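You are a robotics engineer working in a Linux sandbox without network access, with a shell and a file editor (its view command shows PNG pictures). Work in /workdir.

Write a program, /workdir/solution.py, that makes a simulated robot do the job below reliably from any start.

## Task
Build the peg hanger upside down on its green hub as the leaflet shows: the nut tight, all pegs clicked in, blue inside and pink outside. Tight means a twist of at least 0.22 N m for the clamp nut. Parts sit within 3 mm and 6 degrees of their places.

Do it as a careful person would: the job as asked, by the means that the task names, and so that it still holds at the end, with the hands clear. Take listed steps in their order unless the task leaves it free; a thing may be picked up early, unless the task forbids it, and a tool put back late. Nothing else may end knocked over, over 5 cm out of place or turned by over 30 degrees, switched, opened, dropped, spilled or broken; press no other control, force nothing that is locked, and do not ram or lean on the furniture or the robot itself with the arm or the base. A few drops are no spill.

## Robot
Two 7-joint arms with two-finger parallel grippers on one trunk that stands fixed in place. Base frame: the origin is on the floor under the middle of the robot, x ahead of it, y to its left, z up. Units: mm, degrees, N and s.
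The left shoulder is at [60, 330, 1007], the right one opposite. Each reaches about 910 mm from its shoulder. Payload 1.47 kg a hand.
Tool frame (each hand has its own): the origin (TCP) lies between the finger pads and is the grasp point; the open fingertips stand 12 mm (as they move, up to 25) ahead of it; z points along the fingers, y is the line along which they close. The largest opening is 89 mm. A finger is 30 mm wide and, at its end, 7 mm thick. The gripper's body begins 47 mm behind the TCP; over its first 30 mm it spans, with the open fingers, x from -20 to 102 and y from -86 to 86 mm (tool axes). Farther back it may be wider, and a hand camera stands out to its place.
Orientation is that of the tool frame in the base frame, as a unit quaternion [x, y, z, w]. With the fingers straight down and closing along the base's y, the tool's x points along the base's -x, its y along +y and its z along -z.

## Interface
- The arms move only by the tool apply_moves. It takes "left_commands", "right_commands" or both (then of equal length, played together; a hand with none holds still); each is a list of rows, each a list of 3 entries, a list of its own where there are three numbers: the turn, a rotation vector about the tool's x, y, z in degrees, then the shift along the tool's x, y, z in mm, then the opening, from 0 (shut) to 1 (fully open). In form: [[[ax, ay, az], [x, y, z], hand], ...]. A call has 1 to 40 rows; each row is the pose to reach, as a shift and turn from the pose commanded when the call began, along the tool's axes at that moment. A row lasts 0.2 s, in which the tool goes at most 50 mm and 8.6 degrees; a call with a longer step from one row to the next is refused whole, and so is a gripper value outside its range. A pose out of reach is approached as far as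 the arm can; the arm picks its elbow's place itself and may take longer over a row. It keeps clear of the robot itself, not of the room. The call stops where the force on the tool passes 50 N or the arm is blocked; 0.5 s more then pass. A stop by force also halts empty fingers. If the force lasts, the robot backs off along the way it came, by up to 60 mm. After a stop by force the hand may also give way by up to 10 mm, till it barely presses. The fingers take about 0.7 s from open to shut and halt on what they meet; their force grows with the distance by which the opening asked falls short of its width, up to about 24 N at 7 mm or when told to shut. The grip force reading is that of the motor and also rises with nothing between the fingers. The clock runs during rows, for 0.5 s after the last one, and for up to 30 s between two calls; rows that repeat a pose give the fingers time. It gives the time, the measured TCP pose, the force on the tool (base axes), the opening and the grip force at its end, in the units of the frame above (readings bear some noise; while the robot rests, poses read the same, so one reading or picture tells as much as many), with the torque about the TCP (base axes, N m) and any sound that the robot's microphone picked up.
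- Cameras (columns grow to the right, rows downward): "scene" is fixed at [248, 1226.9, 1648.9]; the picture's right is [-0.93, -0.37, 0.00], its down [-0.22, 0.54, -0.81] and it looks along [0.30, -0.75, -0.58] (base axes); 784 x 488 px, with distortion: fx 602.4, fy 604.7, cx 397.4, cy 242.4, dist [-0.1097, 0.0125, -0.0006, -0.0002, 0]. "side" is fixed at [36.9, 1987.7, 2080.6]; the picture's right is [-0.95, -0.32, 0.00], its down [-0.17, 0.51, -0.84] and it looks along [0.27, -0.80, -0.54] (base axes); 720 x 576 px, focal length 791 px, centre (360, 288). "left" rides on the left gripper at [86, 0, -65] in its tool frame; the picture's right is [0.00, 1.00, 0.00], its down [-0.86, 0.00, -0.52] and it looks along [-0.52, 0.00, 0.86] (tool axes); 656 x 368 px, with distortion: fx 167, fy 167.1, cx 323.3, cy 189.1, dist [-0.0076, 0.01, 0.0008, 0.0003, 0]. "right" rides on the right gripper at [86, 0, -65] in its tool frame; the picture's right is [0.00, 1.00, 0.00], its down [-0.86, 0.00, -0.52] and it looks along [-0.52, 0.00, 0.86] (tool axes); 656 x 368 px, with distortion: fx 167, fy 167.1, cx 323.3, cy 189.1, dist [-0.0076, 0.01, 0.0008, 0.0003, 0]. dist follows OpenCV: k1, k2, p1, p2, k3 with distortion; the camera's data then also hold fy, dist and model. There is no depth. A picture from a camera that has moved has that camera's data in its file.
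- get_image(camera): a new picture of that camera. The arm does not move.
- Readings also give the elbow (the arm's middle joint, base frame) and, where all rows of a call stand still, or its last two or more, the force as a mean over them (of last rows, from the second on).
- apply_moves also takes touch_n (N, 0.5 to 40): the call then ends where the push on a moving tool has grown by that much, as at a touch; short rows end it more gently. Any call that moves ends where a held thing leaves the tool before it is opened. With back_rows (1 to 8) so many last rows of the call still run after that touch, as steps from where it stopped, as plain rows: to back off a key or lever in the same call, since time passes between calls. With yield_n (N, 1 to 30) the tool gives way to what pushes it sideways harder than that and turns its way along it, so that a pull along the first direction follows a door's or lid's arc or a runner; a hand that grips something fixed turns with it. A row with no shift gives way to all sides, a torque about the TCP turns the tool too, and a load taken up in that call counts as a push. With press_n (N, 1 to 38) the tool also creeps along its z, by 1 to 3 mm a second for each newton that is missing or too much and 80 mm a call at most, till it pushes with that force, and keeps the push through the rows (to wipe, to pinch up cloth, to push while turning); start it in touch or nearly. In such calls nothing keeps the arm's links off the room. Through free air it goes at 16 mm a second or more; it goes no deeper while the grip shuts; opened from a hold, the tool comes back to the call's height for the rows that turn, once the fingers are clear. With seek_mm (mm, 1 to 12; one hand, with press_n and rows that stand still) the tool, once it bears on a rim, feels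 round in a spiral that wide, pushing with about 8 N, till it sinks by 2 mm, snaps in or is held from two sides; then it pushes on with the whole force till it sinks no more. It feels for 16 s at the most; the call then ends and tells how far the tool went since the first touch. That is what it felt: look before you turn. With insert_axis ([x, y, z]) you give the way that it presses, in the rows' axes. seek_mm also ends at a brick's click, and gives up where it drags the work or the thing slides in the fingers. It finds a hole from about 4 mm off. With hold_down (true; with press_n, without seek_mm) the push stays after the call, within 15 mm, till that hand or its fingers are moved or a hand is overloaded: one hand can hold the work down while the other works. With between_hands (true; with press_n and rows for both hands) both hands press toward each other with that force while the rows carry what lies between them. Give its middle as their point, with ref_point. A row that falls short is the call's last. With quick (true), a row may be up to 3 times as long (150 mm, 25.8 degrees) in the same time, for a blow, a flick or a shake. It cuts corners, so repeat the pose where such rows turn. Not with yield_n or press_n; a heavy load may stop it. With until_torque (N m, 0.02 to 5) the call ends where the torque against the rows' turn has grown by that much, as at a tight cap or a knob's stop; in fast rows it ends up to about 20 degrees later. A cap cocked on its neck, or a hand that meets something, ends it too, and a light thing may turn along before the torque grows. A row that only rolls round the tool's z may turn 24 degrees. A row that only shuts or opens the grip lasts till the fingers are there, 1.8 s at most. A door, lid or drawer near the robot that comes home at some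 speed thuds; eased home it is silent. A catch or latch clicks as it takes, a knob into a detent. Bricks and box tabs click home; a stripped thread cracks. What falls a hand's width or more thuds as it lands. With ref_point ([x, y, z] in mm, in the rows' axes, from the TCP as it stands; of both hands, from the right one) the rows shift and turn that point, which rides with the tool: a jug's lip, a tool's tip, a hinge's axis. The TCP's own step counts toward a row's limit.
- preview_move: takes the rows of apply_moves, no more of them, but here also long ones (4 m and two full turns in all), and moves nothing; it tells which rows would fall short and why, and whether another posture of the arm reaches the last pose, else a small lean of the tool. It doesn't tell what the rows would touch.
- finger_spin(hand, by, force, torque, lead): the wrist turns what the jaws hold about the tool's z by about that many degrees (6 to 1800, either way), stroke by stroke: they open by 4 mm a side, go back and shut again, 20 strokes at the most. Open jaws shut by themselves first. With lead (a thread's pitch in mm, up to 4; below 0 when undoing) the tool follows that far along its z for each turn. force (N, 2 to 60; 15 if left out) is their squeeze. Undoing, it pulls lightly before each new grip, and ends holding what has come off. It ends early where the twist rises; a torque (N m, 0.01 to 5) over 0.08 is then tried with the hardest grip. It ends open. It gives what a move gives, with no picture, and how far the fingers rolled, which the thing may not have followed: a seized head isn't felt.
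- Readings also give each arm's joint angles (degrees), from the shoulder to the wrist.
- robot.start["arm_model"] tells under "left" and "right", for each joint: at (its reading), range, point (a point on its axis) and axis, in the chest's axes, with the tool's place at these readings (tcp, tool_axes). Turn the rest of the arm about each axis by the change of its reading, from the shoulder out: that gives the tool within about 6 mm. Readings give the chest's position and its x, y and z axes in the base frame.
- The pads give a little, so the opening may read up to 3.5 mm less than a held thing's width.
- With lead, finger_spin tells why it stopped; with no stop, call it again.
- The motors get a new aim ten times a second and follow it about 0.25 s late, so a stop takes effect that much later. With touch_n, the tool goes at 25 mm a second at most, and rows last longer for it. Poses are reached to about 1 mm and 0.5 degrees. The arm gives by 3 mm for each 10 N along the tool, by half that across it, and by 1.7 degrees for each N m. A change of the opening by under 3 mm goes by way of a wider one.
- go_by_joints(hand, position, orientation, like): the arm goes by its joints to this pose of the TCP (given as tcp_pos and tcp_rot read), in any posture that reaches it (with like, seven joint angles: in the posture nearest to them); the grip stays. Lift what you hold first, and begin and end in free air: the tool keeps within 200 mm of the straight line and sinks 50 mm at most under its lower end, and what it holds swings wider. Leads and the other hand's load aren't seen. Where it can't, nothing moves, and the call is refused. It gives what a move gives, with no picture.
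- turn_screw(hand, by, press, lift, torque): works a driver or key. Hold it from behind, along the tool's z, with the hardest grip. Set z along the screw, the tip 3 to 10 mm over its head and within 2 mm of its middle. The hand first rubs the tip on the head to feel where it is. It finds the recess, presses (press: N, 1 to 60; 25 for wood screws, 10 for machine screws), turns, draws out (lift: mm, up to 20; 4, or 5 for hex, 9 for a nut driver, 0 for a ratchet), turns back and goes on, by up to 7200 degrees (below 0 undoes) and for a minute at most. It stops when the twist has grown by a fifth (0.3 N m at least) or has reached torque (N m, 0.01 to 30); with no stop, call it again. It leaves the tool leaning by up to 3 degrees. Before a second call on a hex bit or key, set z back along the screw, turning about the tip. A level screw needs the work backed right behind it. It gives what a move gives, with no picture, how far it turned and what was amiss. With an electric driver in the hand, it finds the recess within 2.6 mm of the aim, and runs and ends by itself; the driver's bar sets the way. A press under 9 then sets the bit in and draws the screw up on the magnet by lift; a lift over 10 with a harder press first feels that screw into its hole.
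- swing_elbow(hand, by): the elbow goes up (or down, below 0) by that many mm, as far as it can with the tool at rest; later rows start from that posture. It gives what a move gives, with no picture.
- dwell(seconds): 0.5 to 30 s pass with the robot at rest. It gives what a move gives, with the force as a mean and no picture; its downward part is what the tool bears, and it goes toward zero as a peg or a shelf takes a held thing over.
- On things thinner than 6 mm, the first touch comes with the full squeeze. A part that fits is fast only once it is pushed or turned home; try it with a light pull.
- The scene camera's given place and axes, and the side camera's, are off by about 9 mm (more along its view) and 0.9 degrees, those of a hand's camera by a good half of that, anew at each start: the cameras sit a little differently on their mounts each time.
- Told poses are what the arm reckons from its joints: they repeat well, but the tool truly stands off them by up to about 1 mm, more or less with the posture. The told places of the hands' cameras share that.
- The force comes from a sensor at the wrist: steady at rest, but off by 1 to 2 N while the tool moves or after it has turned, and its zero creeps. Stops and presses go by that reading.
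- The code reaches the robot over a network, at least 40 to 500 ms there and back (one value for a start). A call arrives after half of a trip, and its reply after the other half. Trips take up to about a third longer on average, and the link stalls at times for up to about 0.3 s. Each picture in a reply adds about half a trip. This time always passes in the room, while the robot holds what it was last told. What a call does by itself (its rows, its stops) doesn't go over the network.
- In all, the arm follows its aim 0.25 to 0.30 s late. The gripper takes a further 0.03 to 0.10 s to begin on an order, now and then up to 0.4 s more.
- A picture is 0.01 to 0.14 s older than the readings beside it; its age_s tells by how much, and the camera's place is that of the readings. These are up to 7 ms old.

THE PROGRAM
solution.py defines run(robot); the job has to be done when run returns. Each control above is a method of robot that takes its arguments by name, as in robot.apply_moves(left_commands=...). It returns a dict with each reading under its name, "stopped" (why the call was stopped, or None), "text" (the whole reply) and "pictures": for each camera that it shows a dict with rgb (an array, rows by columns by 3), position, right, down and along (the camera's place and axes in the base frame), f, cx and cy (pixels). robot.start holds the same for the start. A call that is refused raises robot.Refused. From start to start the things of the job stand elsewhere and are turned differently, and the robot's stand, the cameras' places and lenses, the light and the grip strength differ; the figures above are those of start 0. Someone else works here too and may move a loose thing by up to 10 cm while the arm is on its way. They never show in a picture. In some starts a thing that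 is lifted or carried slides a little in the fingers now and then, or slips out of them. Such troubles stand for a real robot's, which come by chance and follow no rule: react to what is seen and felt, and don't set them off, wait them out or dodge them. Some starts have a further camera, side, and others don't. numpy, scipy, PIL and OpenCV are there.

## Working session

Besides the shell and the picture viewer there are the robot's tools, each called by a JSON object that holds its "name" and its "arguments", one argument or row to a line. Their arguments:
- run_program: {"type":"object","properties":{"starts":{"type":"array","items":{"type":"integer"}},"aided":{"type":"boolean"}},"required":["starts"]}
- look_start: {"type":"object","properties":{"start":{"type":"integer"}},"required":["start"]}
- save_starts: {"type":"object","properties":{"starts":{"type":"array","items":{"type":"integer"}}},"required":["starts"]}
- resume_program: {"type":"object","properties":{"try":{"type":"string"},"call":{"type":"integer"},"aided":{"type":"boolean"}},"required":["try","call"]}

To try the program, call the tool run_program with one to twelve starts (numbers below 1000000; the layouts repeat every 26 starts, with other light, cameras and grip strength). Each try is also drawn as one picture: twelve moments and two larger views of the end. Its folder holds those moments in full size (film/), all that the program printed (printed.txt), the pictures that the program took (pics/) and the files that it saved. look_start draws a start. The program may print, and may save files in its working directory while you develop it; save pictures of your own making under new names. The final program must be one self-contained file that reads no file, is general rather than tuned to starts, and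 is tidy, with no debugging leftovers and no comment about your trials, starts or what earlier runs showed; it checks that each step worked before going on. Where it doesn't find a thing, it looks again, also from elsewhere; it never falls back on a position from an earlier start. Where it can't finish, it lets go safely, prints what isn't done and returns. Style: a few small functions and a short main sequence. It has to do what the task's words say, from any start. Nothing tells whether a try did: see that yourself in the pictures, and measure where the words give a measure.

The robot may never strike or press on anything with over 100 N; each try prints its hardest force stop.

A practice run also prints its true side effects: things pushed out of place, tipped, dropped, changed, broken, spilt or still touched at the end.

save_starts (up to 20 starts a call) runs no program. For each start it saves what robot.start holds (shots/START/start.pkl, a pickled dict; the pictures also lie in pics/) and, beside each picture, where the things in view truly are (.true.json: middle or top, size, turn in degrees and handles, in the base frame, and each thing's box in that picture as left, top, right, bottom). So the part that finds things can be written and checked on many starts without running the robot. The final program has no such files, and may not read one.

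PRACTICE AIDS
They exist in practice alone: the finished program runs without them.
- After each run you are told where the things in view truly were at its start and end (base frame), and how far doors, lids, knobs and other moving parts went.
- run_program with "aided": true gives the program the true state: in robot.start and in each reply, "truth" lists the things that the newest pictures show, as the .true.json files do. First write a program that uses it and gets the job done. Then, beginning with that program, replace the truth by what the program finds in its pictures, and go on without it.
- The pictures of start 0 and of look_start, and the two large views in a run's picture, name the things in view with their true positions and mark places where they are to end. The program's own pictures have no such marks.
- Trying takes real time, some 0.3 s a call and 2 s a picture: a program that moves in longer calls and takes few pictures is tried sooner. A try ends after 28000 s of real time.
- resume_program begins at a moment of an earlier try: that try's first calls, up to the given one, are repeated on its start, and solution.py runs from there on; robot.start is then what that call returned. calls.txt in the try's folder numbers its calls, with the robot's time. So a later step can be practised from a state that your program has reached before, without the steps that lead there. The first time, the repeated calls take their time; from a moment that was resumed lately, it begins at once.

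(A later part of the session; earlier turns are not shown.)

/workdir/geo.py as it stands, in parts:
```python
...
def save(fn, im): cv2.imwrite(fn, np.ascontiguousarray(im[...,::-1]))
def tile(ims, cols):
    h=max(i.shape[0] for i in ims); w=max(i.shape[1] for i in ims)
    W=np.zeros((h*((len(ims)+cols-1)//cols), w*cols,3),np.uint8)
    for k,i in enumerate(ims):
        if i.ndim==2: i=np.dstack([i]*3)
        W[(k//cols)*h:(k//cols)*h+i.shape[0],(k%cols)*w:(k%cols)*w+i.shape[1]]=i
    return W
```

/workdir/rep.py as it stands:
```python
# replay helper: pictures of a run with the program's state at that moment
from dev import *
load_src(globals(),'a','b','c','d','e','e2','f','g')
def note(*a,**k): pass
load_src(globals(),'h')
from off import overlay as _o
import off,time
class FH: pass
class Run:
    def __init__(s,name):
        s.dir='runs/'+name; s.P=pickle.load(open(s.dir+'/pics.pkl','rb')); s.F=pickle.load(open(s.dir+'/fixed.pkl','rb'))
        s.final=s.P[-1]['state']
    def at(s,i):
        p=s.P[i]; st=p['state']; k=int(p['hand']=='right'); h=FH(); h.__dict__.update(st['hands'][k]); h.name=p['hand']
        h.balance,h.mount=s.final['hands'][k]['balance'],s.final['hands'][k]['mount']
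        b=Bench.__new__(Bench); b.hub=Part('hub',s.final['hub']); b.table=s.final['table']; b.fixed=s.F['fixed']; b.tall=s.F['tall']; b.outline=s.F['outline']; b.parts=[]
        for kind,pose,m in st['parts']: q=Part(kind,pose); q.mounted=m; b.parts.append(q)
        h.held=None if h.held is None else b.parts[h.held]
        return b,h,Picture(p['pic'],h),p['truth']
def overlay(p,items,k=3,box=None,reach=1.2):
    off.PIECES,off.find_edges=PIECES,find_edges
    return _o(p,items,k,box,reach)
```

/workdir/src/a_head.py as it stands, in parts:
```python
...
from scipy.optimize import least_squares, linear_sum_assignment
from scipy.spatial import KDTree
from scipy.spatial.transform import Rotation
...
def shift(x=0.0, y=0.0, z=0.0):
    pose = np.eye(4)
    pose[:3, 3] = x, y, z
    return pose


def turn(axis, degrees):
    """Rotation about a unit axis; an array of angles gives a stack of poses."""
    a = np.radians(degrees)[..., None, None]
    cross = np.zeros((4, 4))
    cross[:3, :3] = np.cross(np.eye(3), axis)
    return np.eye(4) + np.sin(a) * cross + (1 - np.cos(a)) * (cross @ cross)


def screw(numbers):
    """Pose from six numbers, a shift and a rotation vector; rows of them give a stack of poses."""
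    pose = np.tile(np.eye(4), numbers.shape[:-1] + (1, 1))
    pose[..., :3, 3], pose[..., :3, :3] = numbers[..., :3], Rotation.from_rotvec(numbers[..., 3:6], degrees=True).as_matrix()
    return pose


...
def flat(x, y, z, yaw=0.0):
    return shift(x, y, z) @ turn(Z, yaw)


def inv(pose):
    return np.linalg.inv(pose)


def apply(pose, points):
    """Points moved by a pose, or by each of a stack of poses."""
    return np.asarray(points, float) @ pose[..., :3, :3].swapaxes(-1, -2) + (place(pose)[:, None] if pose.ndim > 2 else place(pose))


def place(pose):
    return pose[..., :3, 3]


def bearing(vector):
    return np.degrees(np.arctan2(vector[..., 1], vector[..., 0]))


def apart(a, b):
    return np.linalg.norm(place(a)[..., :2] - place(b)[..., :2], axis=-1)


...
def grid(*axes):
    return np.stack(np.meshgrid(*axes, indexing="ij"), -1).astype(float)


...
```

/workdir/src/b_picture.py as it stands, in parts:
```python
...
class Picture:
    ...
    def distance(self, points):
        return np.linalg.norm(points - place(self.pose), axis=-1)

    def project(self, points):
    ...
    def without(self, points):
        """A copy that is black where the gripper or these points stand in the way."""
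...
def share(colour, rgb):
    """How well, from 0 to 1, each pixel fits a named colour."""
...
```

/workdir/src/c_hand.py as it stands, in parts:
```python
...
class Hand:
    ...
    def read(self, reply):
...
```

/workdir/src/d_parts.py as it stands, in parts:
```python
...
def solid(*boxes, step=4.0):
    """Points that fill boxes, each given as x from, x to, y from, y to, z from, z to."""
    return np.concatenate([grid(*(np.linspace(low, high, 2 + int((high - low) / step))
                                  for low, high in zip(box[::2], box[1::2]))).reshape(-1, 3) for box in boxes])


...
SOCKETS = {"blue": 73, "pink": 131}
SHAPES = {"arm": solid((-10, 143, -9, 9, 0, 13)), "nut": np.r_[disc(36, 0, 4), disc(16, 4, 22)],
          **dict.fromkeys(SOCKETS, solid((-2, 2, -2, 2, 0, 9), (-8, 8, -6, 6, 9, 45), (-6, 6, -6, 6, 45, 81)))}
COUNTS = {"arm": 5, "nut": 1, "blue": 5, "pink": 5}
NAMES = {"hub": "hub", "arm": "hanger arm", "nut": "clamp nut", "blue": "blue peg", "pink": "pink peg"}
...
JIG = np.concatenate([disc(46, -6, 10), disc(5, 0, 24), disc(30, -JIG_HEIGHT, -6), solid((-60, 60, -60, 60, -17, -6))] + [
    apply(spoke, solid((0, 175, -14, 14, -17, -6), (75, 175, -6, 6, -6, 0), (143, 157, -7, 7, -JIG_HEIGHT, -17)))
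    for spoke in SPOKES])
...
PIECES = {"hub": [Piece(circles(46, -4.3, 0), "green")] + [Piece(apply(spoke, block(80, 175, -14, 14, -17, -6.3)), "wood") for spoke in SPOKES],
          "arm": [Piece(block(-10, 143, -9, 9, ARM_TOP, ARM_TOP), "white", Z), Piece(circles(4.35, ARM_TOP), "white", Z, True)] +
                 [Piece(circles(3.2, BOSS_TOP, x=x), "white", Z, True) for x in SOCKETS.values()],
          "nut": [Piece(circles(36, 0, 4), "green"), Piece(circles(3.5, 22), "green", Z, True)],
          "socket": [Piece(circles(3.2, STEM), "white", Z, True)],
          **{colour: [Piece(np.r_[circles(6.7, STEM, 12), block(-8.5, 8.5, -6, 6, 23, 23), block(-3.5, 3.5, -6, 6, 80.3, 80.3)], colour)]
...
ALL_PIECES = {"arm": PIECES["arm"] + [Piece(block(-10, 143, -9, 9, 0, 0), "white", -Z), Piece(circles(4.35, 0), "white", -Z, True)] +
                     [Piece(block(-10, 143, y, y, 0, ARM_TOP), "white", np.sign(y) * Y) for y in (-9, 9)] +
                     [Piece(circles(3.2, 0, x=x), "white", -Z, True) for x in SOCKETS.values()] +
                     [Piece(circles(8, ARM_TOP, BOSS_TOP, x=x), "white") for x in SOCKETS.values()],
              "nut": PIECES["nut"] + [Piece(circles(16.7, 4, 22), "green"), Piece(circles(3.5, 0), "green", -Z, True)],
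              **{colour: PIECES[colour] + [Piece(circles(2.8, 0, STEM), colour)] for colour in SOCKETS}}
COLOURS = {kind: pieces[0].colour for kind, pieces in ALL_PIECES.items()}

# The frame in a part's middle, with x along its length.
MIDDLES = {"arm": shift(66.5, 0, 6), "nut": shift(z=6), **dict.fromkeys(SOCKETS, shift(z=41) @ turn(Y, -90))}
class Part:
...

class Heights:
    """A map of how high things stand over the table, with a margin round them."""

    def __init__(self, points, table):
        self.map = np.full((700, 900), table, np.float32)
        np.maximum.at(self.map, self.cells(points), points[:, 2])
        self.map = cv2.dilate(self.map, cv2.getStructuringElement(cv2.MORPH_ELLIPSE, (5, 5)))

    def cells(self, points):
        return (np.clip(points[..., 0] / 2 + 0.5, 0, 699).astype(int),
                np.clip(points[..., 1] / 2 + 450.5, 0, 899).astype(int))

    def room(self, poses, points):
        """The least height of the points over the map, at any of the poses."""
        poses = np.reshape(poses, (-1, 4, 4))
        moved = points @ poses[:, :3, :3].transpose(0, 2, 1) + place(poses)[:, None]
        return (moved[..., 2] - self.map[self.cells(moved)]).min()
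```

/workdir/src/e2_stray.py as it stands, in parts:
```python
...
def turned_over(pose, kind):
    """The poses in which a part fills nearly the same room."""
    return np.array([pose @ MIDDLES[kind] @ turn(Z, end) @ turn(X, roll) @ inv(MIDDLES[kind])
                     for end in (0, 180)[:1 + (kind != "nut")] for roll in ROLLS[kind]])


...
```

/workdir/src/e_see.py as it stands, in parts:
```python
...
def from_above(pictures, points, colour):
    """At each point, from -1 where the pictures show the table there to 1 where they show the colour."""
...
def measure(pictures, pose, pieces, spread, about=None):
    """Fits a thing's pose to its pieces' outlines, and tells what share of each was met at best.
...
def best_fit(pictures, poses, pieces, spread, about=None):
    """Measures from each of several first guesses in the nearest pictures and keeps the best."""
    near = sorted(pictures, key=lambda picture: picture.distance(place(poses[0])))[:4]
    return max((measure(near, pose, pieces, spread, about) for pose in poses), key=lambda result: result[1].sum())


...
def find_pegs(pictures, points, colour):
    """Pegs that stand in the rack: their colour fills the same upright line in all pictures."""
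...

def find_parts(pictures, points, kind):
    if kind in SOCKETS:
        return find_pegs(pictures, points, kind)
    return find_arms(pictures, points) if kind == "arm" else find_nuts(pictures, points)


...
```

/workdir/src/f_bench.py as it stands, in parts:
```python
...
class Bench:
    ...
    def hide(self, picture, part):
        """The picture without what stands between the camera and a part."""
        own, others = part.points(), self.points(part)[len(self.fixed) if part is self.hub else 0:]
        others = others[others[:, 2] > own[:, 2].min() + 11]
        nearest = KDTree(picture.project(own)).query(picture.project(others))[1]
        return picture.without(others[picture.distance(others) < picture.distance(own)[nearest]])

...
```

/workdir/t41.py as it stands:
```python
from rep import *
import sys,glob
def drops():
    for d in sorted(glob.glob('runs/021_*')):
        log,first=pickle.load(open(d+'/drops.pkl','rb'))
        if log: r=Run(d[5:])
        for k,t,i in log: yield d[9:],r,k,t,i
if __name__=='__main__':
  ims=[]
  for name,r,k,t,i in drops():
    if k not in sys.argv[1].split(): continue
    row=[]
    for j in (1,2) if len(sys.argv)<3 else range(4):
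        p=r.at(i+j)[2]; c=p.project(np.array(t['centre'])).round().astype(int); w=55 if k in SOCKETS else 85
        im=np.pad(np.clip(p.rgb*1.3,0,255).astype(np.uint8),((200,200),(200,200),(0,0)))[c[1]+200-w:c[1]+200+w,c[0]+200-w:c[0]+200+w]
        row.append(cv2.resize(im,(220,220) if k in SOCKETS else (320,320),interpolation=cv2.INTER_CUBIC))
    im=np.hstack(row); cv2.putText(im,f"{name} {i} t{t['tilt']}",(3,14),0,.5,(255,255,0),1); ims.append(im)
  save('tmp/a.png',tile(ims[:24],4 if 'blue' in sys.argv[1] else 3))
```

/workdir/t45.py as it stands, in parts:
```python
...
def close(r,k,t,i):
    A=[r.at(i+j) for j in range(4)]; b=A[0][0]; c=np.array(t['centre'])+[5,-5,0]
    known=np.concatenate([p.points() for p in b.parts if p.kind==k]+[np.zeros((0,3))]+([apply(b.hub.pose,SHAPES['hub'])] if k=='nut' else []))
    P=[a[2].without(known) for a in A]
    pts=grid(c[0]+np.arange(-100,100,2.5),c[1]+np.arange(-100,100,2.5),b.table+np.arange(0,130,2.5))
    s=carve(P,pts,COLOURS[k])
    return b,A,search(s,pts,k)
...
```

```bash
cd /workdir && export OMP_NUM_THREADS=1 && cat > t46.py <<'E'
from t45 import *
ims=[]
for name,r,k,t,i in drops():
    if (name[5:],i) not in (('27',47),('30',55),('31',61),('47',65)): continue
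    b,A,(pose,sc)=close(r,k,t,i); part=Part(k,pose); rep.PIECES['x']=ALL_PIECES[k]
    print(k,[ (p.kind,apart(p.pose,pose).round()) for p in b.parts if apart(p.pose,pose)<70])
    up=turned_over(pose,k)[3]
    ims+= [overlay(A[j][2],[(up,'x')],3,110) for j in (0,2,3)]+[overlay(b.hide(A[j][2],part),[(up,'x')],3,110) for j in (0,2,3)]
save('tmp/a.png',tile(ims,6))
E
python t46.py
```

```text
pink []
pink [('pink', np.float64(61.0))]
pink [('pink', np.float64(64.0))]
pink [('blue', np.float64(55.0)), ('blue', np.float64(31.0))]
```

View /workdir/tmp/a.png

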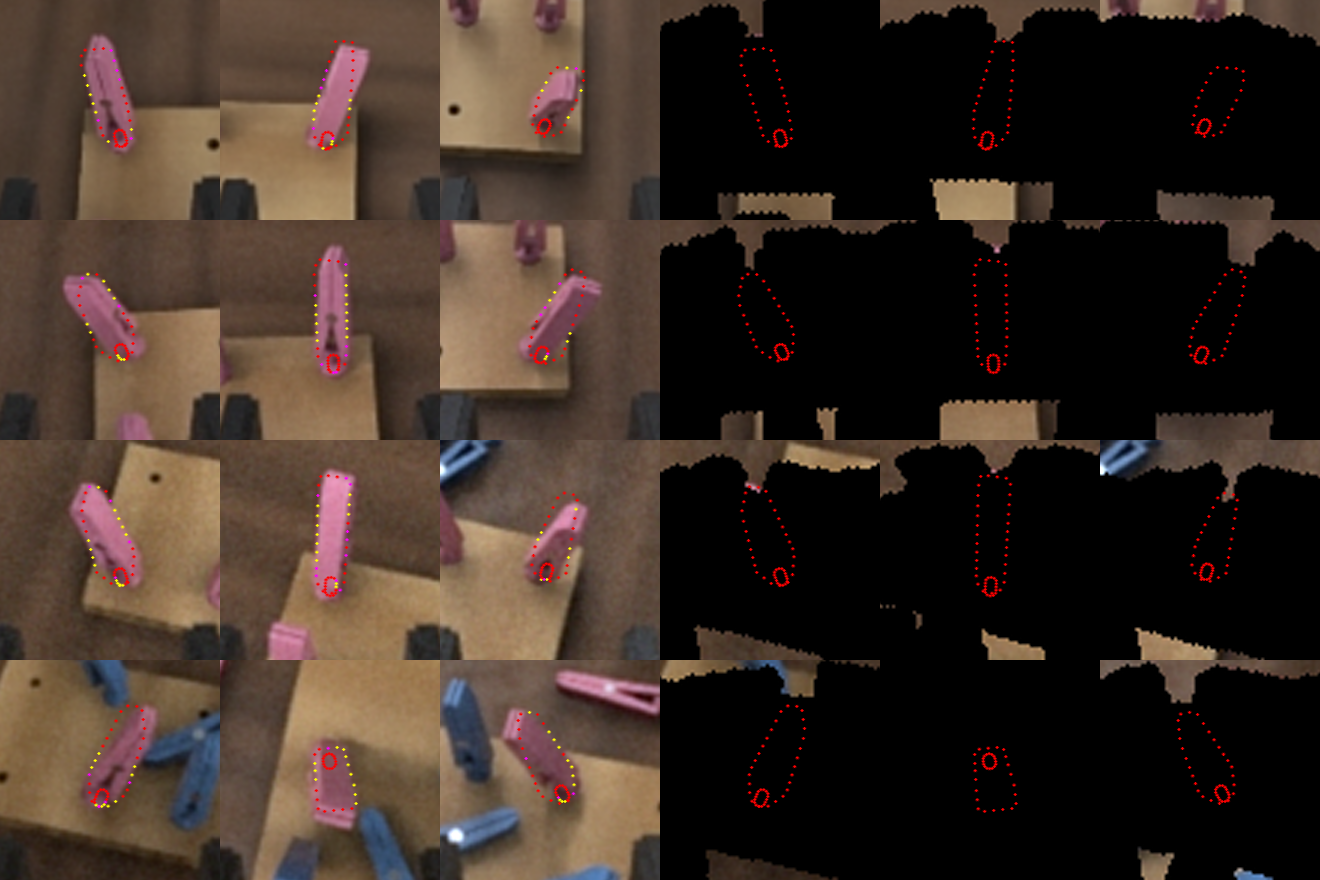

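```bash
cd /workdir && python -c "import scipy,cv2,numpy,sys;print(scipy.__version__,cv2.__version__,numpy.__version__,sys.version)"; grep -B4 -m2 REFUSED runs/027_start22/trace.txt | cut -c1-330; grep -c REFUSED runs/0{20,21,27}*/trace.txt | grep -v ':0'; grep -A1 -m3 "# survey" runs/027_start12/trace.txt | cut -c1-300;  grep -m3 "TROUBLE" runs/027_start12/trace.txt; cat t33.py | head -40
```

```text
1.16.1 4.12.0 2.3.5 3.13.15 (main, Aug  5 2026, 12:25:43) [GCC 15.3.0]
152 293.4 apply l 3r  [801.7, 279.8, 905.4] F [-0.2, -0.4, 0.3] w 18.0  
153 295.6 go_by l   [802.5, 216.8, 898.4] F [0.1, -0.7, -0.3] w 18.0  
154 297.8 go_by l   [799.6, 152.8, 896.6] F [0.1, -0.4, -1.1] w 18.0  
155 300.0 go_by l   [792.0, 88.1, 896.0] F [0.0, 0.4, -0.6] w 18.0  
REFUSED go_by_joints left [778.1864683829776, 20.29058658740945, 899.3225993924918] {} it found no way there; nothing moved
--
205 394.7 apply l 3r  [635.5, 139.1, 904.8] F [0.1, -0.1, -0.4] w 18.0  
206 396.7 go_by l   [676.2, 107.4, 889.3] F [-0.1, -0.2, 0.1] w 18.0  
207 398.8 go_by l   [712.6, 65.8, 884.0] F [-0.2, 0.1, -0.7] w 18.0  
208 400.8 go_by l   [741.8, 14.0, 890.4] F [0.3, 0.4, -0.1] w 18.0 ['JOINTS [-2.0, -0.0, 6.0, 1.0, -6.0, -0.0, 2.0]'] 
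REFUSED go_by_joints left [759.4415702091086, -48.22152543691024, 905.4999999999807] {} it found no way there; nothing moved
runs/027_start22/trace.txt:5
   # survey [642.77, 50.48, 793.61, 0.0, 0.0, 0.0] [array([ 0.3,  5.5, -6.2,  0.2,  0.6, -0.4]), array([ 3.1,  2.2, 10. ,  0. , -0.3,  0. ])] 
     arm [485, 187, 97]; arm [485, 555, -102]; arm [632, 394, -44]; arm [548, 215, -22]; arm [719, 48, 77]; nut [614, -120, 0]; blue [675, -295, -3]; blue [627, -295, -4]; blue [531, -295, 5]; blue [627, -235, 0]; blue [531, -235, -1]; pink [723, -295, -1]; pink [723, -235, 1]; pink [675, -235, 3]; 
--
   # survey 
     arm [485, 187, 98]; arm [484, 554, -101]; arm [632, 394, -44]; arm [548, 215, -22]; nut [614, -120, 0]; blue [675, -295, 2]; blue [627, -295, -1]; blue [531, -295, 3]; blue [627, -235, 0]; blue [531, -235, -4]; pink [675, -235, 4]; pink [723, -295, 0]; pink [723, -235, 2]; pink [579, -295, 2]; 
--
   # survey 
     nut [614, -120, 0]; blue [675, -295, 2]; blue [627, -295, 0]; blue [531, -295, 3]; blue [627, -235, 3]; blue [531, -234, -4]; pink [675, -235, 1]; pink [723, -295, 2]; pink [723, -235, 1]; pink [579, -294, -7]; pink [579, -235, -8]
   # TROUBLE the hanger arm isn't where it was
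   # TROUBLE no hanger arm is found within reach
   # TROUBLE no hanger arm is found within reach
# planner dry run on the state of a real run (after its first survey, re-surveyed offline)
from rep import *
import t22,sys
def bench_from(name):
    r=Run(name); s=int(name.split('start')[1])%26
    A=[r.at(i) for i in list(range(4))+[4,5,10,11,12,17]+list(range(18,26))]; b0=A[-1][0]
    class R: start=pickle.load(open(f'shots/{s}/start.pkl','rb'))
    R.start.setdefault('stopped',None); R.start.setdefault('text','')
    b=Bench(R); b.set_hub(b0.hub.pose,[a[2] for a in A[:4]])
    global TABLE_VIEWS
    import rep; rep.TABLE_VIEWS[:]=[[]]
    b.survey([a[2] for a in A]); return b
if __name__=='__main__':
  for name in sys.argv[2:]:
    b=bench_from(name); t=time.time(); line=f'{name} {place(b.hub.pose)[:2].round()} {[len(b.loose(k)) for k in COUNTS]}'
    for k in list(COUNTS)[:int(sys.argv[1])]:
        goals=[Goal(*g) for g in t22.goals_of(b,k)]; line+=' |'
        for _ in range(9):
            if not goals: break
            try: pick,goal,off=next_move(b,k,goals)
            except Trouble as e: line+=' FAIL'; break
            line+=' '+t22.desc(pick); h=pick.hand
            if off is None:
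                h.held,h.grip,h.pose=pick.part,pick.grip,pick.route[-1]; pick.part.pose=h.pose@inv(h.grip); p=free_spot(b,h,goals); h.held=None
                if p is None: line+='NOSPOT'; break
                pick.part.pose=p; line+=f'>{(place(p)-place(b.hub.pose))[:2].round()}'
            else:
                pick.part.pose=goal.host.pose@off; pick.part.mounted=True; goals=[g for g in goals if g is not goal]
    print(line,f'{time.time()-t:.0f}s',flush=True)
```

```bash
cd /workdir && python - <<'E'
import re
s=open('src/d_parts.py').read()
old=s[s.index('# The frame in a part\'s middle'):s.index('class Heights')]
new='''# The frame in a part's middle, with x along its length or its axis.
MIDDLES = {"arm": shift(66.5, 0, 6), "nut": shift(z=6) @ turn(Y, -90), **dict.fromkeys(SOCKETS, shift(z=41) @ turn(Y, -90))}


def rests(kind, *ways):
    """A part's poses at rest over the origin, from the height, pitch and roll of its middle."""
    return np.array([shift(z=height) @ turn(Y, pitch) @ turn(X, roll) @ inv(MIDDLES[kind]) for height, pitch, roll in ways])


# Upright comes first: for a peg, as it stands in the rack.
RESTS = {"arm": rests("arm", (6, 0, 0), (9, 0, 90), (9, 0, -90), (8, 0, 180)), "nut": rests("nut", (6, -90, 0), (16, 90, 0)),
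         **{colour: rests(colour, (48, -90, 0), (7, 4, 0), (7, 4, 180), (7, 1, 90), (7, 1, -90)) for colour in SOCKETS}}


class Part:
    def __init__(self, kind, pose):
        self.kind, self.name, self.pose, self.mounted = kind, NAMES[kind], pose, False

    def points(self):
        return apply(self.pose, SHAPES[self.kind])

    def middle(self):
        return place(self.pose @ MIDDLES[self.kind])

    def rest(self):
        """Which way of resting is nearest to the part's pose."""
        return np.argmax(RESTS[self.kind][:, 2, :3] @ self.pose[2, :3])

    def off(self, pose):
        """The farthest that a point of the part is from where it would be at a pose."""
        return np.linalg.norm(apply(pose, SHAPES[self.kind]) - self.points(), axis=1).max()


'''
s=s.replace(old,new)
s=s.replace('COLOURS = {kind: pieces[0].colour for kind, pieces in ALL_PIECES.items()}','COLOURS = {kind: pieces[0].colour for kind, pieces in PIECES.items()}')
open('src/d_parts.py','w').write(s)
s=open('rep.py').read()
s=s.replace("b.fixed=s.F['fixed'];","b.fixed=s.fixed;").replace("s.final=s.P[-1]['state']","""s.final=s.P[-1]['state']; f=s.F['fixed']; s.fixed=f
        if name[:3]=='021': n=len(JIG)+len(s.F['tall']); s.fixed=np.r_[f[:n],f[n:][f[n:,2]<760]]
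        if s.F['outline'] is not None and s.F['outline'].ndim==3: s.F['outline']=ConvexHull(s.F['outline'][:,0]).equations""")
open('rep.py','w').write(s)
s=open('src/a_head.py').read()
s=s.replace('import KDTree','import ConvexHull, KDTree')
open('src/a_head.py','w').write(s)
E
cat > t47.py <<'E'
# free fit of standard finds in first surveys: how far from the flat fit?
from rep import *
import glob,sys
out={k:[] for k in COUNTS}
for d in sorted(glob.glob('runs/027_*')+glob.glob('runs/021_*'))[::2]:
    r=Run(d[5:]); A=[r.at(i)[2] for i in list(range(4))+[4,5,10,11,12,17]+list(range(18,26))]; b=r.at(26)[0]; t=time.time()
    hid=apply(b.hub.pose,JIG); P=[p.without(hid) for p in A]
    for part in b.parts:
        k=part.kind; near=sorted(P,key=lambda p:p.distance(part.middle()))[:4]
        seen,met=measure(near,part.pose,PIECES[k],(2,2,2,3,3,3),part.pose@MIDDLES[k])
        out[k].append((part.off(seen),np.degrees(np.arccos(seen[2,2])),place(seen@MIDDLES[k])[2]-part.middle()[2],met[0]))
    print(d,round(time.time()-t,1),end='; ')
for k,v in out.items(): print('\n',k,len(v),np.percentile(v,[0,5,50,95,100],axis=0).T)
E
OMP_NUM_THREADS=1 python t47.py
```

```text
runs/021_start27 1.0; runs/021_start30 1.0; runs/021_start34 1.0; runs/021_start43 1.0; runs/027_start0 1.0; runs/027_start11 0.9; runs/027_start16 1.0; runs/027_start20 1.2; runs/027_start23 1.1; runs/027_start7 1.0; 
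 arm 50 [[ 0.14  0.28  1.14  3.34  8.42]
 [ 0.07  0.11  0.87  2.78  7.48]
 [-1.77 -0.74  0.24  1.58  3.61]
 [ 0.58  0.68  1.    1.    1.  ]]

 nut 10 [[ 0.52  0.64  1.23  8.18 11.7 ]
 [ 0.09  0.15  0.85  1.43  1.45]
 [-0.42 -0.35  0.52  1.43  1.72]
 [ 0.76  0.86  1.    1.    1.  ]]

 blue 50 [[ 0.13  0.17  0.52  1.    1.37]
 [ 0.02  0.09  0.24  0.63  0.88]
 [-1.28 -0.94 -0.19  0.44  0.64]
 [ 0.86  0.9   1.    1.    1.  ]]

 pink 50 [[ 0.34  0.38  0.74  1.55  1.86]
 [ 0.13  0.24  0.56  1.03  1.18]
 [-0.59 -0.42  0.03  1.09  1.74]
 [ 0.73  0.78  0.96  1.    1.  ]]
```

```bash
cd /workdir && python - <<'E'
s=open('src/d_parts.py').read()
old=s[s.index('    def off(self'):s.index('class Heights')]
new='''    def off(self, pose):
        """How far the part's axis is from where it would be at a pose."""
        ends = apply(MIDDLES[self.kind], [60 * X, -60 * X])
        return np.linalg.norm(apply(pose, ends) - apply(self.pose, ends), axis=1).max()


'''
s=s.replace(old,new)
open('src/d_parts.py','w').write(s)
s=open('src/e_see.py').read()
old=s[s.index('def find_parts'):]
new='''def find_upright(pictures, points, kind):
    """The parts of a kind that rest upright: a fit that lets them lean or rise doesn't move them."""
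    poses = find_pegs(pictures, points, kind) if kind in SOCKETS else (find_arms if kind == "arm" else find_nuts)(pictures, points)
    return [part for part in (Part(kind, pose) for pose in poses)
            if part.off(best_fit(pictures, [part.pose], PIECES[kind], (2, 2, 2, 3, 3, 3), part.pose @ MIDDLES[kind])[0]) < 4]


def find_table(pictures, points):
    """The lines that bound the table's top."""
    bare = ndimage.binary_opening(from_above(pictures, points, "white") < -0.6, iterations=12)
    return ConvexHull(points[bare][:, :2]).equations
'''
s=s.replace(old,new)
open('src/e_see.py','w').write(s)
E
cat > src/e2_stray.py <<'E'


def carve(pictures, points, colour):
    """At each point, from -1 where the pictures look through it at the table to 1 where all of them show the colour."""
    total, weights = 0, 0.5
    for picture in pictures:
        miss = share("table", picture.rgb)
        hit = share(colour, picture.rgb) * (1 - miss)
        votes = np.dstack([hit - miss, np.maximum(hit + miss, 0.3 * (picture.rgb.max(-1) > 1))])
        pixels = picture.project(points).astype(np.float32).reshape(len(points), -1, 2)
        vote, weight = np.moveaxis(cv2.remap(votes, pixels, None, cv2.INTER_LINEAR), -1, 0)
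        total, weights = total + vote, weights + weight
    return (total / weights).reshape(points.shape[:-1])


def search(filled, points, kind):
    """The pose at which a part best fills a carved grid with nothing round it, by rounds of random trials; and its score."""
    random, shape, low, cell = np.random.default_rng(0), apply(inv(MIDDLES[kind]), SHAPES[kind]), points[0, 0, 0], np.ptp(points[:2, 0, 0, 0])
    around = solid(np.c_[shape.min(0) - 9, shape.max(0) + 9].ravel())
    gaps = KDTree(shape).query(around)[0]
    inside, around = random.choice(shape, 90), random.choice(around[(gaps > 6) & (gaps < 10)], 60)
    weights = np.maximum(filled.ravel(), 0.01).astype(float) ** 8
    poses = screw(np.c_[random.choice(points.reshape(-1, 3), 8000, p=weights / weights.sum()), random.normal(0, 180, (8000, 3))])
    for size in (12, 9, 7, 5, 4, 3, 2, 1.5, 1, 0.7):
        poses[:, 2, 3] += np.maximum(low[2] - apply(poses, inside)[..., 2].min(1), 0)
        cover, spill = (ndimage.map_coordinates(filled, (apply(poses, sample) - low).T / cell, order=1).mean(0) for sample in (inside, around))
        scores = cover - 0.5 * np.maximum(spill, 0) - (poses[:, 2, 3] - low[2]) / 1000
        best = poses[np.argsort(-scores)[:int(12 * size)]]
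        poses = np.r_[best, random.choice(best, 2500) @ screw(random.normal(0, size, (2500, 6)) * [1, 0.4, 0.4, 3, 1, 1])]
    return best[0] @ inv(MIDDLES[kind]), scores.max()


def measure_stray(pictures, part, table):
    """Fits a part from each of the poses in which it fills nearly the same room; tells how much of it was met."""
    def attempt(end, roll):
        along = end * (part.pose @ MIDDLES[part.kind])[:3, 0]
        middle = flat(*part.middle(), bearing(along)) @ turn(Y, -np.degrees(np.arcsin(along[2]))) @ turn(X, roll)
        may_roll = 15 * (part.kind == "arm" or abs(along[2]) > 0.7)
        return measure(pictures, middle @ inv(MIDDLES[part.kind]), ALL_PIECES[part.kind], (4, 4, 4, may_roll, 4, 4), middle)

    rolls = (0, 90, 180, 270) if part.kind == "arm" else (0, 90)
    fits = list(itertools.starmap(attempt, itertools.product((1, -1), rolls)))
    part.pose, met = max(fits, key=lambda result: result[1].sum())
    part.fits = sorted(-f[1].sum() for f in fits); part.free = part.pose
    rest = RESTS[part.kind][part.rest()]
    frame = part.pose @ inv(rest)
    level = flat(*place(frame)[:2], table, bearing(frame[:3, 0])) @ rest
    part.pose = level if part.off(level) < 6 else part.pose
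    return met.sum()
E
cat > t45.py <<'E'
# stray search + fit on the drop data
from t41 import *
import rep
CEN={'arm':(66.5,0,7),'nut':(0,0,11)}
def err(pose,k,t):
    c=apply(pose,CEN.get(k,(0,0,40.3))); return f"{(c-t['centre']).round(1)} tilt {np.degrees(np.arccos(pose[2,2])):.0f}/{t['tilt']} yaw {bearing(pose[:3,0]):.0f}/{t['yaw']:.0f}"
def close(r,k,t,i):
    A=[r.at(i+j) for j in range(4)]; b=A[0][0]; c=np.array(t['centre'])+[5,-5,0]
    known=np.concatenate([p.points() for p in b.parts+[b.hub] if COLOURS[p.kind]==COLOURS[k]]+[np.zeros((0,3))])
    P=[a[2].without(known) for a in A]; h=100 if k=='arm' else 60
    pts=grid(c[0]+np.arange(-h,h,2.5),c[1]+np.arange(-h,h,2.5),b.table+np.arange(0,130,2.5))
    s=carve(P,pts,COLOURS[k])
    return b,A,search(s,pts,k)
if __name__=='__main__':
  ims=[]
  for name,r,k,t,i in drops():
    if k not in sys.argv[1].split(): continue
    t0=time.time(); b,A,(pose,sc)=close(r,k,t,i); t1=time.time()
    part=Part(k,pose); P=[b.hide(a[2],part) for a in A]
    m=measure_stray(P,part,b.table); seen=part.pose
    print(name[5:],i,f"{sc:.2f}",(apply(pose,CEN.get(k,(0,0,40.3)))-t['centre']).round(),'|',err(seen,k,t),'rest',part.rest(),'snap' if part.free is not seen else '',round(part.off(part.free),1),-np.round(part.fits[:3],1),flush=True)
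    rep.PIECES['x']=ALL_PIECES[k]
    ims.append(np.vstack([overlay(P[j],[(seen,'x')],2,90 if k in SOCKETS else 150) for j in (1,2)])); cv2.putText(ims[-1],f"{name[5:]} {i}",(3,12),0,.4,(255,255,0),1)
  save('tmp/a.png',tile(ims[:32],8 if k in SOCKETS else 6))
E
export OMP_NUM_THREADS=1; python t45.py "blue pink" & python t45.py "nut" > tmp/n.txt; wait; cat tmp/n.txt; time python t45.py arm
```

```text
27 32 0.25 [-0. -0.  2.] | [-0.9  0.4  0.7] tilt 94/94 yaw -173/8 rest 1 snap 0.5 [1.2 1.1 0.7]
27 37 0.76 [-1.  0.  1.] | [-0.2  0.4  0.7] tilt 94/94 yaw 166/167 rest 1 snap 1.7 [1.3 1.1 1. ]
27 42 0.31 [-1.  0. 15.] | [-0.1 -3.1  0.7] tilt 91/91 yaw 15/15 rest 3 snap 6.0 [1.  0.9 0.8]
27 47 0.60 [1. 0. 2.] | [-0.2  0.6  0.1] tilt 13/14 yaw -27/-4 rest 0  0.0 [1.1 1.1 1. ]
27 52 0.64 [-2. -0.  2.] | [-0.7  0.4  0.7] tilt 94/94 yaw 9/-171 rest 1 snap 1.2 [1.6 1.4 1.2]
28 52 0.77 [-1.  0.  1.] | [-0.6  0.2  0.4] tilt 91/91 yaw 110/-70 rest 3 snap 1.2 [1.6 1.3 0.8]
30 44 0.48 [-1. -3.  3.] | [ 1.  -0.6  0.6] tilt 91/94 yaw 176/-93 rest 3 snap 4.3 [1.5 1.5 0.6]
30 49 0.67 [ 2.  2. -1.] | [0.6 0.1 1.2] tilt 89/91 yaw 146/-35 rest 3  0.0 [1.5 1.4 0.8]
30 55 0.70 [3. 0. 1.] | [ 0.9 -0.5  1.3] tilt 15/15 yaw 89/-101 rest 0  0.0 [1.3 1.1 0.9]
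31 36 0.80 [0. 0. 0.] | [ 0.6  0.1 -0.8] tilt 91/94 yaw -56/114 rest 3 snap 2.8 [1.4 1.3 0.8]
31 41 0.73 [-1. -2.  2.] | [ 0.9 -0.2  1.2] tilt 94/91 yaw 58/-33 rest 1 snap 4.8 [1.3 1.3 0.5]
31 46 0.74 [1. 0. 2.] | [0.2 0.  1.2] tilt 91/91 yaw 37/38 rest 3 snap 1.1 [1.5 1.4 0.8]
31 51 0.72 [3. 2. 2.] | [ 1.8  1.3 -0.1] tilt 81/94 yaw -153/-152 rest 1  0.0 [0.9 0.7 0.6]
31 56 0.55 [ 26. -52.   2.] | [ 27.8 -51.2   1.2] tilt 91/91 yaw -44/38 rest 3 snap 0.3 [1.5 1.4 0.8]
31 61 0.61 [1. 1. 4.] | [0.2 0.5 1.5] tilt 16/15 yaw -7/-7 rest 0  0.0 [1.2 1.1 1. ]
34 32 0.76 [-1. -1.  1.] | [-0.1 -0.7  0.1] tilt 91/91 yaw 133/133 rest 3 snap 3.6 [1.5 1.4 0.8]
34 37 0.77 [ 0. -0.  1.] | [-0.3  0.2  0.1] tilt 94/94 yaw 120/-60 rest 1 snap 2.5 [1.5 1.1 1. ]
34 42 0.71 [-0. -5.  2.] | [ 0.1 -1.   0.1] tilt 91/91 yaw -3/-3 rest 3 snap 3.1 [1.2 1.2 0.5]
34 47 0.72 [ 1. -0.  1.] | [-0.3  0.   0.1] tilt 91/91 yaw -115/66 rest 3 snap 4.0 [1.6 1.4 0.9]
34 52 0.80 [-21. -11.  -4.] | [-17.5 -10.8  -3.7] tilt 100/81 yaw 155/-159 rest 1  0.0 [0.9 0.7 0.7]
34 57 0.68 [-46.  -6.  16.] | [-47.7 -12.7  11.5] tilt 113/94 yaw 94/-81 rest 1  0.0 [0.5 0.5 0.3]
35 32 0.11 [-2. -3.  4.] | [-0.4 -0.6  0.8] tilt 91/91 yaw 5/7 rest 3 snap 5.5 [1.1 1.1 0.8]
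35 37 0.60 [3. 2. 3.] | [ 0.8 -0.5  0.8] tilt 94/91 yaw -132/-42 rest 1 snap 2.1 [1.3 1.3 0.7]
35 42 0.41 [-3.  1.  1.] | [-0.6  0.4  0.8] tilt 94/91 yaw -32/-122 rest 1 snap 4.7 [1.5 1.4 0.7]
43 36 0.75 [ 1. -0.  1.] | [0.6 0.4 0.8] tilt 91/91 yaw -60/-59 rest 3 snap 1.9 [1.3 1.3 0.4]
43 41 0.73 [-1.  1.  1.] | [0.9 1.  0.8] tilt 91/91 yaw -98/82 rest 3 snap 4.1 [1.4 1.3 0.7]
43 46 0.69 [ 0. -0.  0.] | [-0.3 -0.1 -1.3] tilt 92/94 yaw -12/79 rest 3  0.0 [1.  1.  0.3]
47 48 0.72 [-1.  2. -5.] | [-0.6  0.3  0.7] tilt 90/91 yaw 125/-55 rest 3  0.0 [0.9 0.7 0.5]
47 55 0.60 [-2. -1.  3.] | [-1.1  0.5  1.1] tilt 91/91 yaw -94/-95 rest 3 snap 1.7 [1.4 1.2 0.7]
47 60 -0.03 [  22. -122.   16.] | [  22.4 -121.8   15.5] tilt 121/102 yaw 53/48 rest 1  0.0 [0. 0. 0.]
47 65 0.59 [ 0. -0. -1.] | [-0.1  0.4  0.2] tilt 18/19 yaw 177/-5 rest 0  0.0 [1.2 1.1 1. ]
28 47 0.80 [-10. -16.  22.] | [-11.5 -13.3  21.8] tilt 56/180 yaw -135/-78 rest 0  0.0 [0.7 0.7 0.2]
43 31 0.70 [2. 0. 2.] | [ 0.7 -0.2  1.7] tilt 67/68 yaw -21/-167 rest 0  0.0 [2.3 2.3 0.7]
28 27 0.58 [4. 1. 2.] | [ 0.7 -0.3  0.7] tilt 95/94 yaw 46/46 rest 2  0.0 [3.1 2.5 2.1]
28 32 0.75 [ 1.  1. -5.] | [0.9 0.2 0.1] tilt 1/0 yaw -148/-148 rest 0  0.0 [5.  4.6 3. ]
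28 37 0.74 [-1.  3. -3.] | [ 0.6 -0.6  0.3] tilt 15/15 yaw -73/-73 rest 0  0.0 [5.  3.4 2.5]
28 42 0.68 [-48.  30.  -1.] | [-46.5  30.8   0.4] tilt 13/94 yaw -80/46 rest 0  0.0 [2.6 2.1 2. ]
30 27 0.68 [ 2. -0.  3.] | [-0.4 -0.4  0.6] tilt 90/90 yaw 24/24 rest 2 snap 0.1 [1.7 1.7 1.5]
30 32 0.75 [-55.  24.  10.] | [-56.3  21.8  10.1] tilt 9/90 yaw 113/23 rest 0  0.0 [4.9 4.4 2.6]
30 37 0.77 [ 2.  2. -4.] | [ 1.9  1.5 -1.2] tilt 103/120 yaw -79/-79 rest 2  0.0 [2.  1.8 1.8]
31 27 0.67 [ 2.  2. -4.] | [-0.1  2.   1.1] tilt 33/36 yaw -145/-145 rest 0  0.0 [3.8 3.3 2.2]
47 27 0.60 [-2.  3.  2.] | [1.8 3.7 4.1] tilt 38/90 yaw -68/-68 rest 0  0.0 [2.  1.7 1.6]
47 32 0.62 [ 2. -2.  2.] | [ 5.5 -1.2  5.9] tilt 43/90 yaw 86/-94 rest 0  0.0 [2.4 2.2 1.9]
47 37 0.79 [-6. -5. -1.] | [-9.2 -7.7  1.8] tilt 12/14 yaw 36/-144 rest 0  0.0 [2.6 2.3 2. ]
47 42 0.65 [78. 29. 55.] | [77.9 28.6 55. ] tilt 83/90 yaw -67/32 rest 2  0.0 [3.2 3.  2.4]
real	0m55.177s
user	0m54.686s
sys	0m0.556s
```

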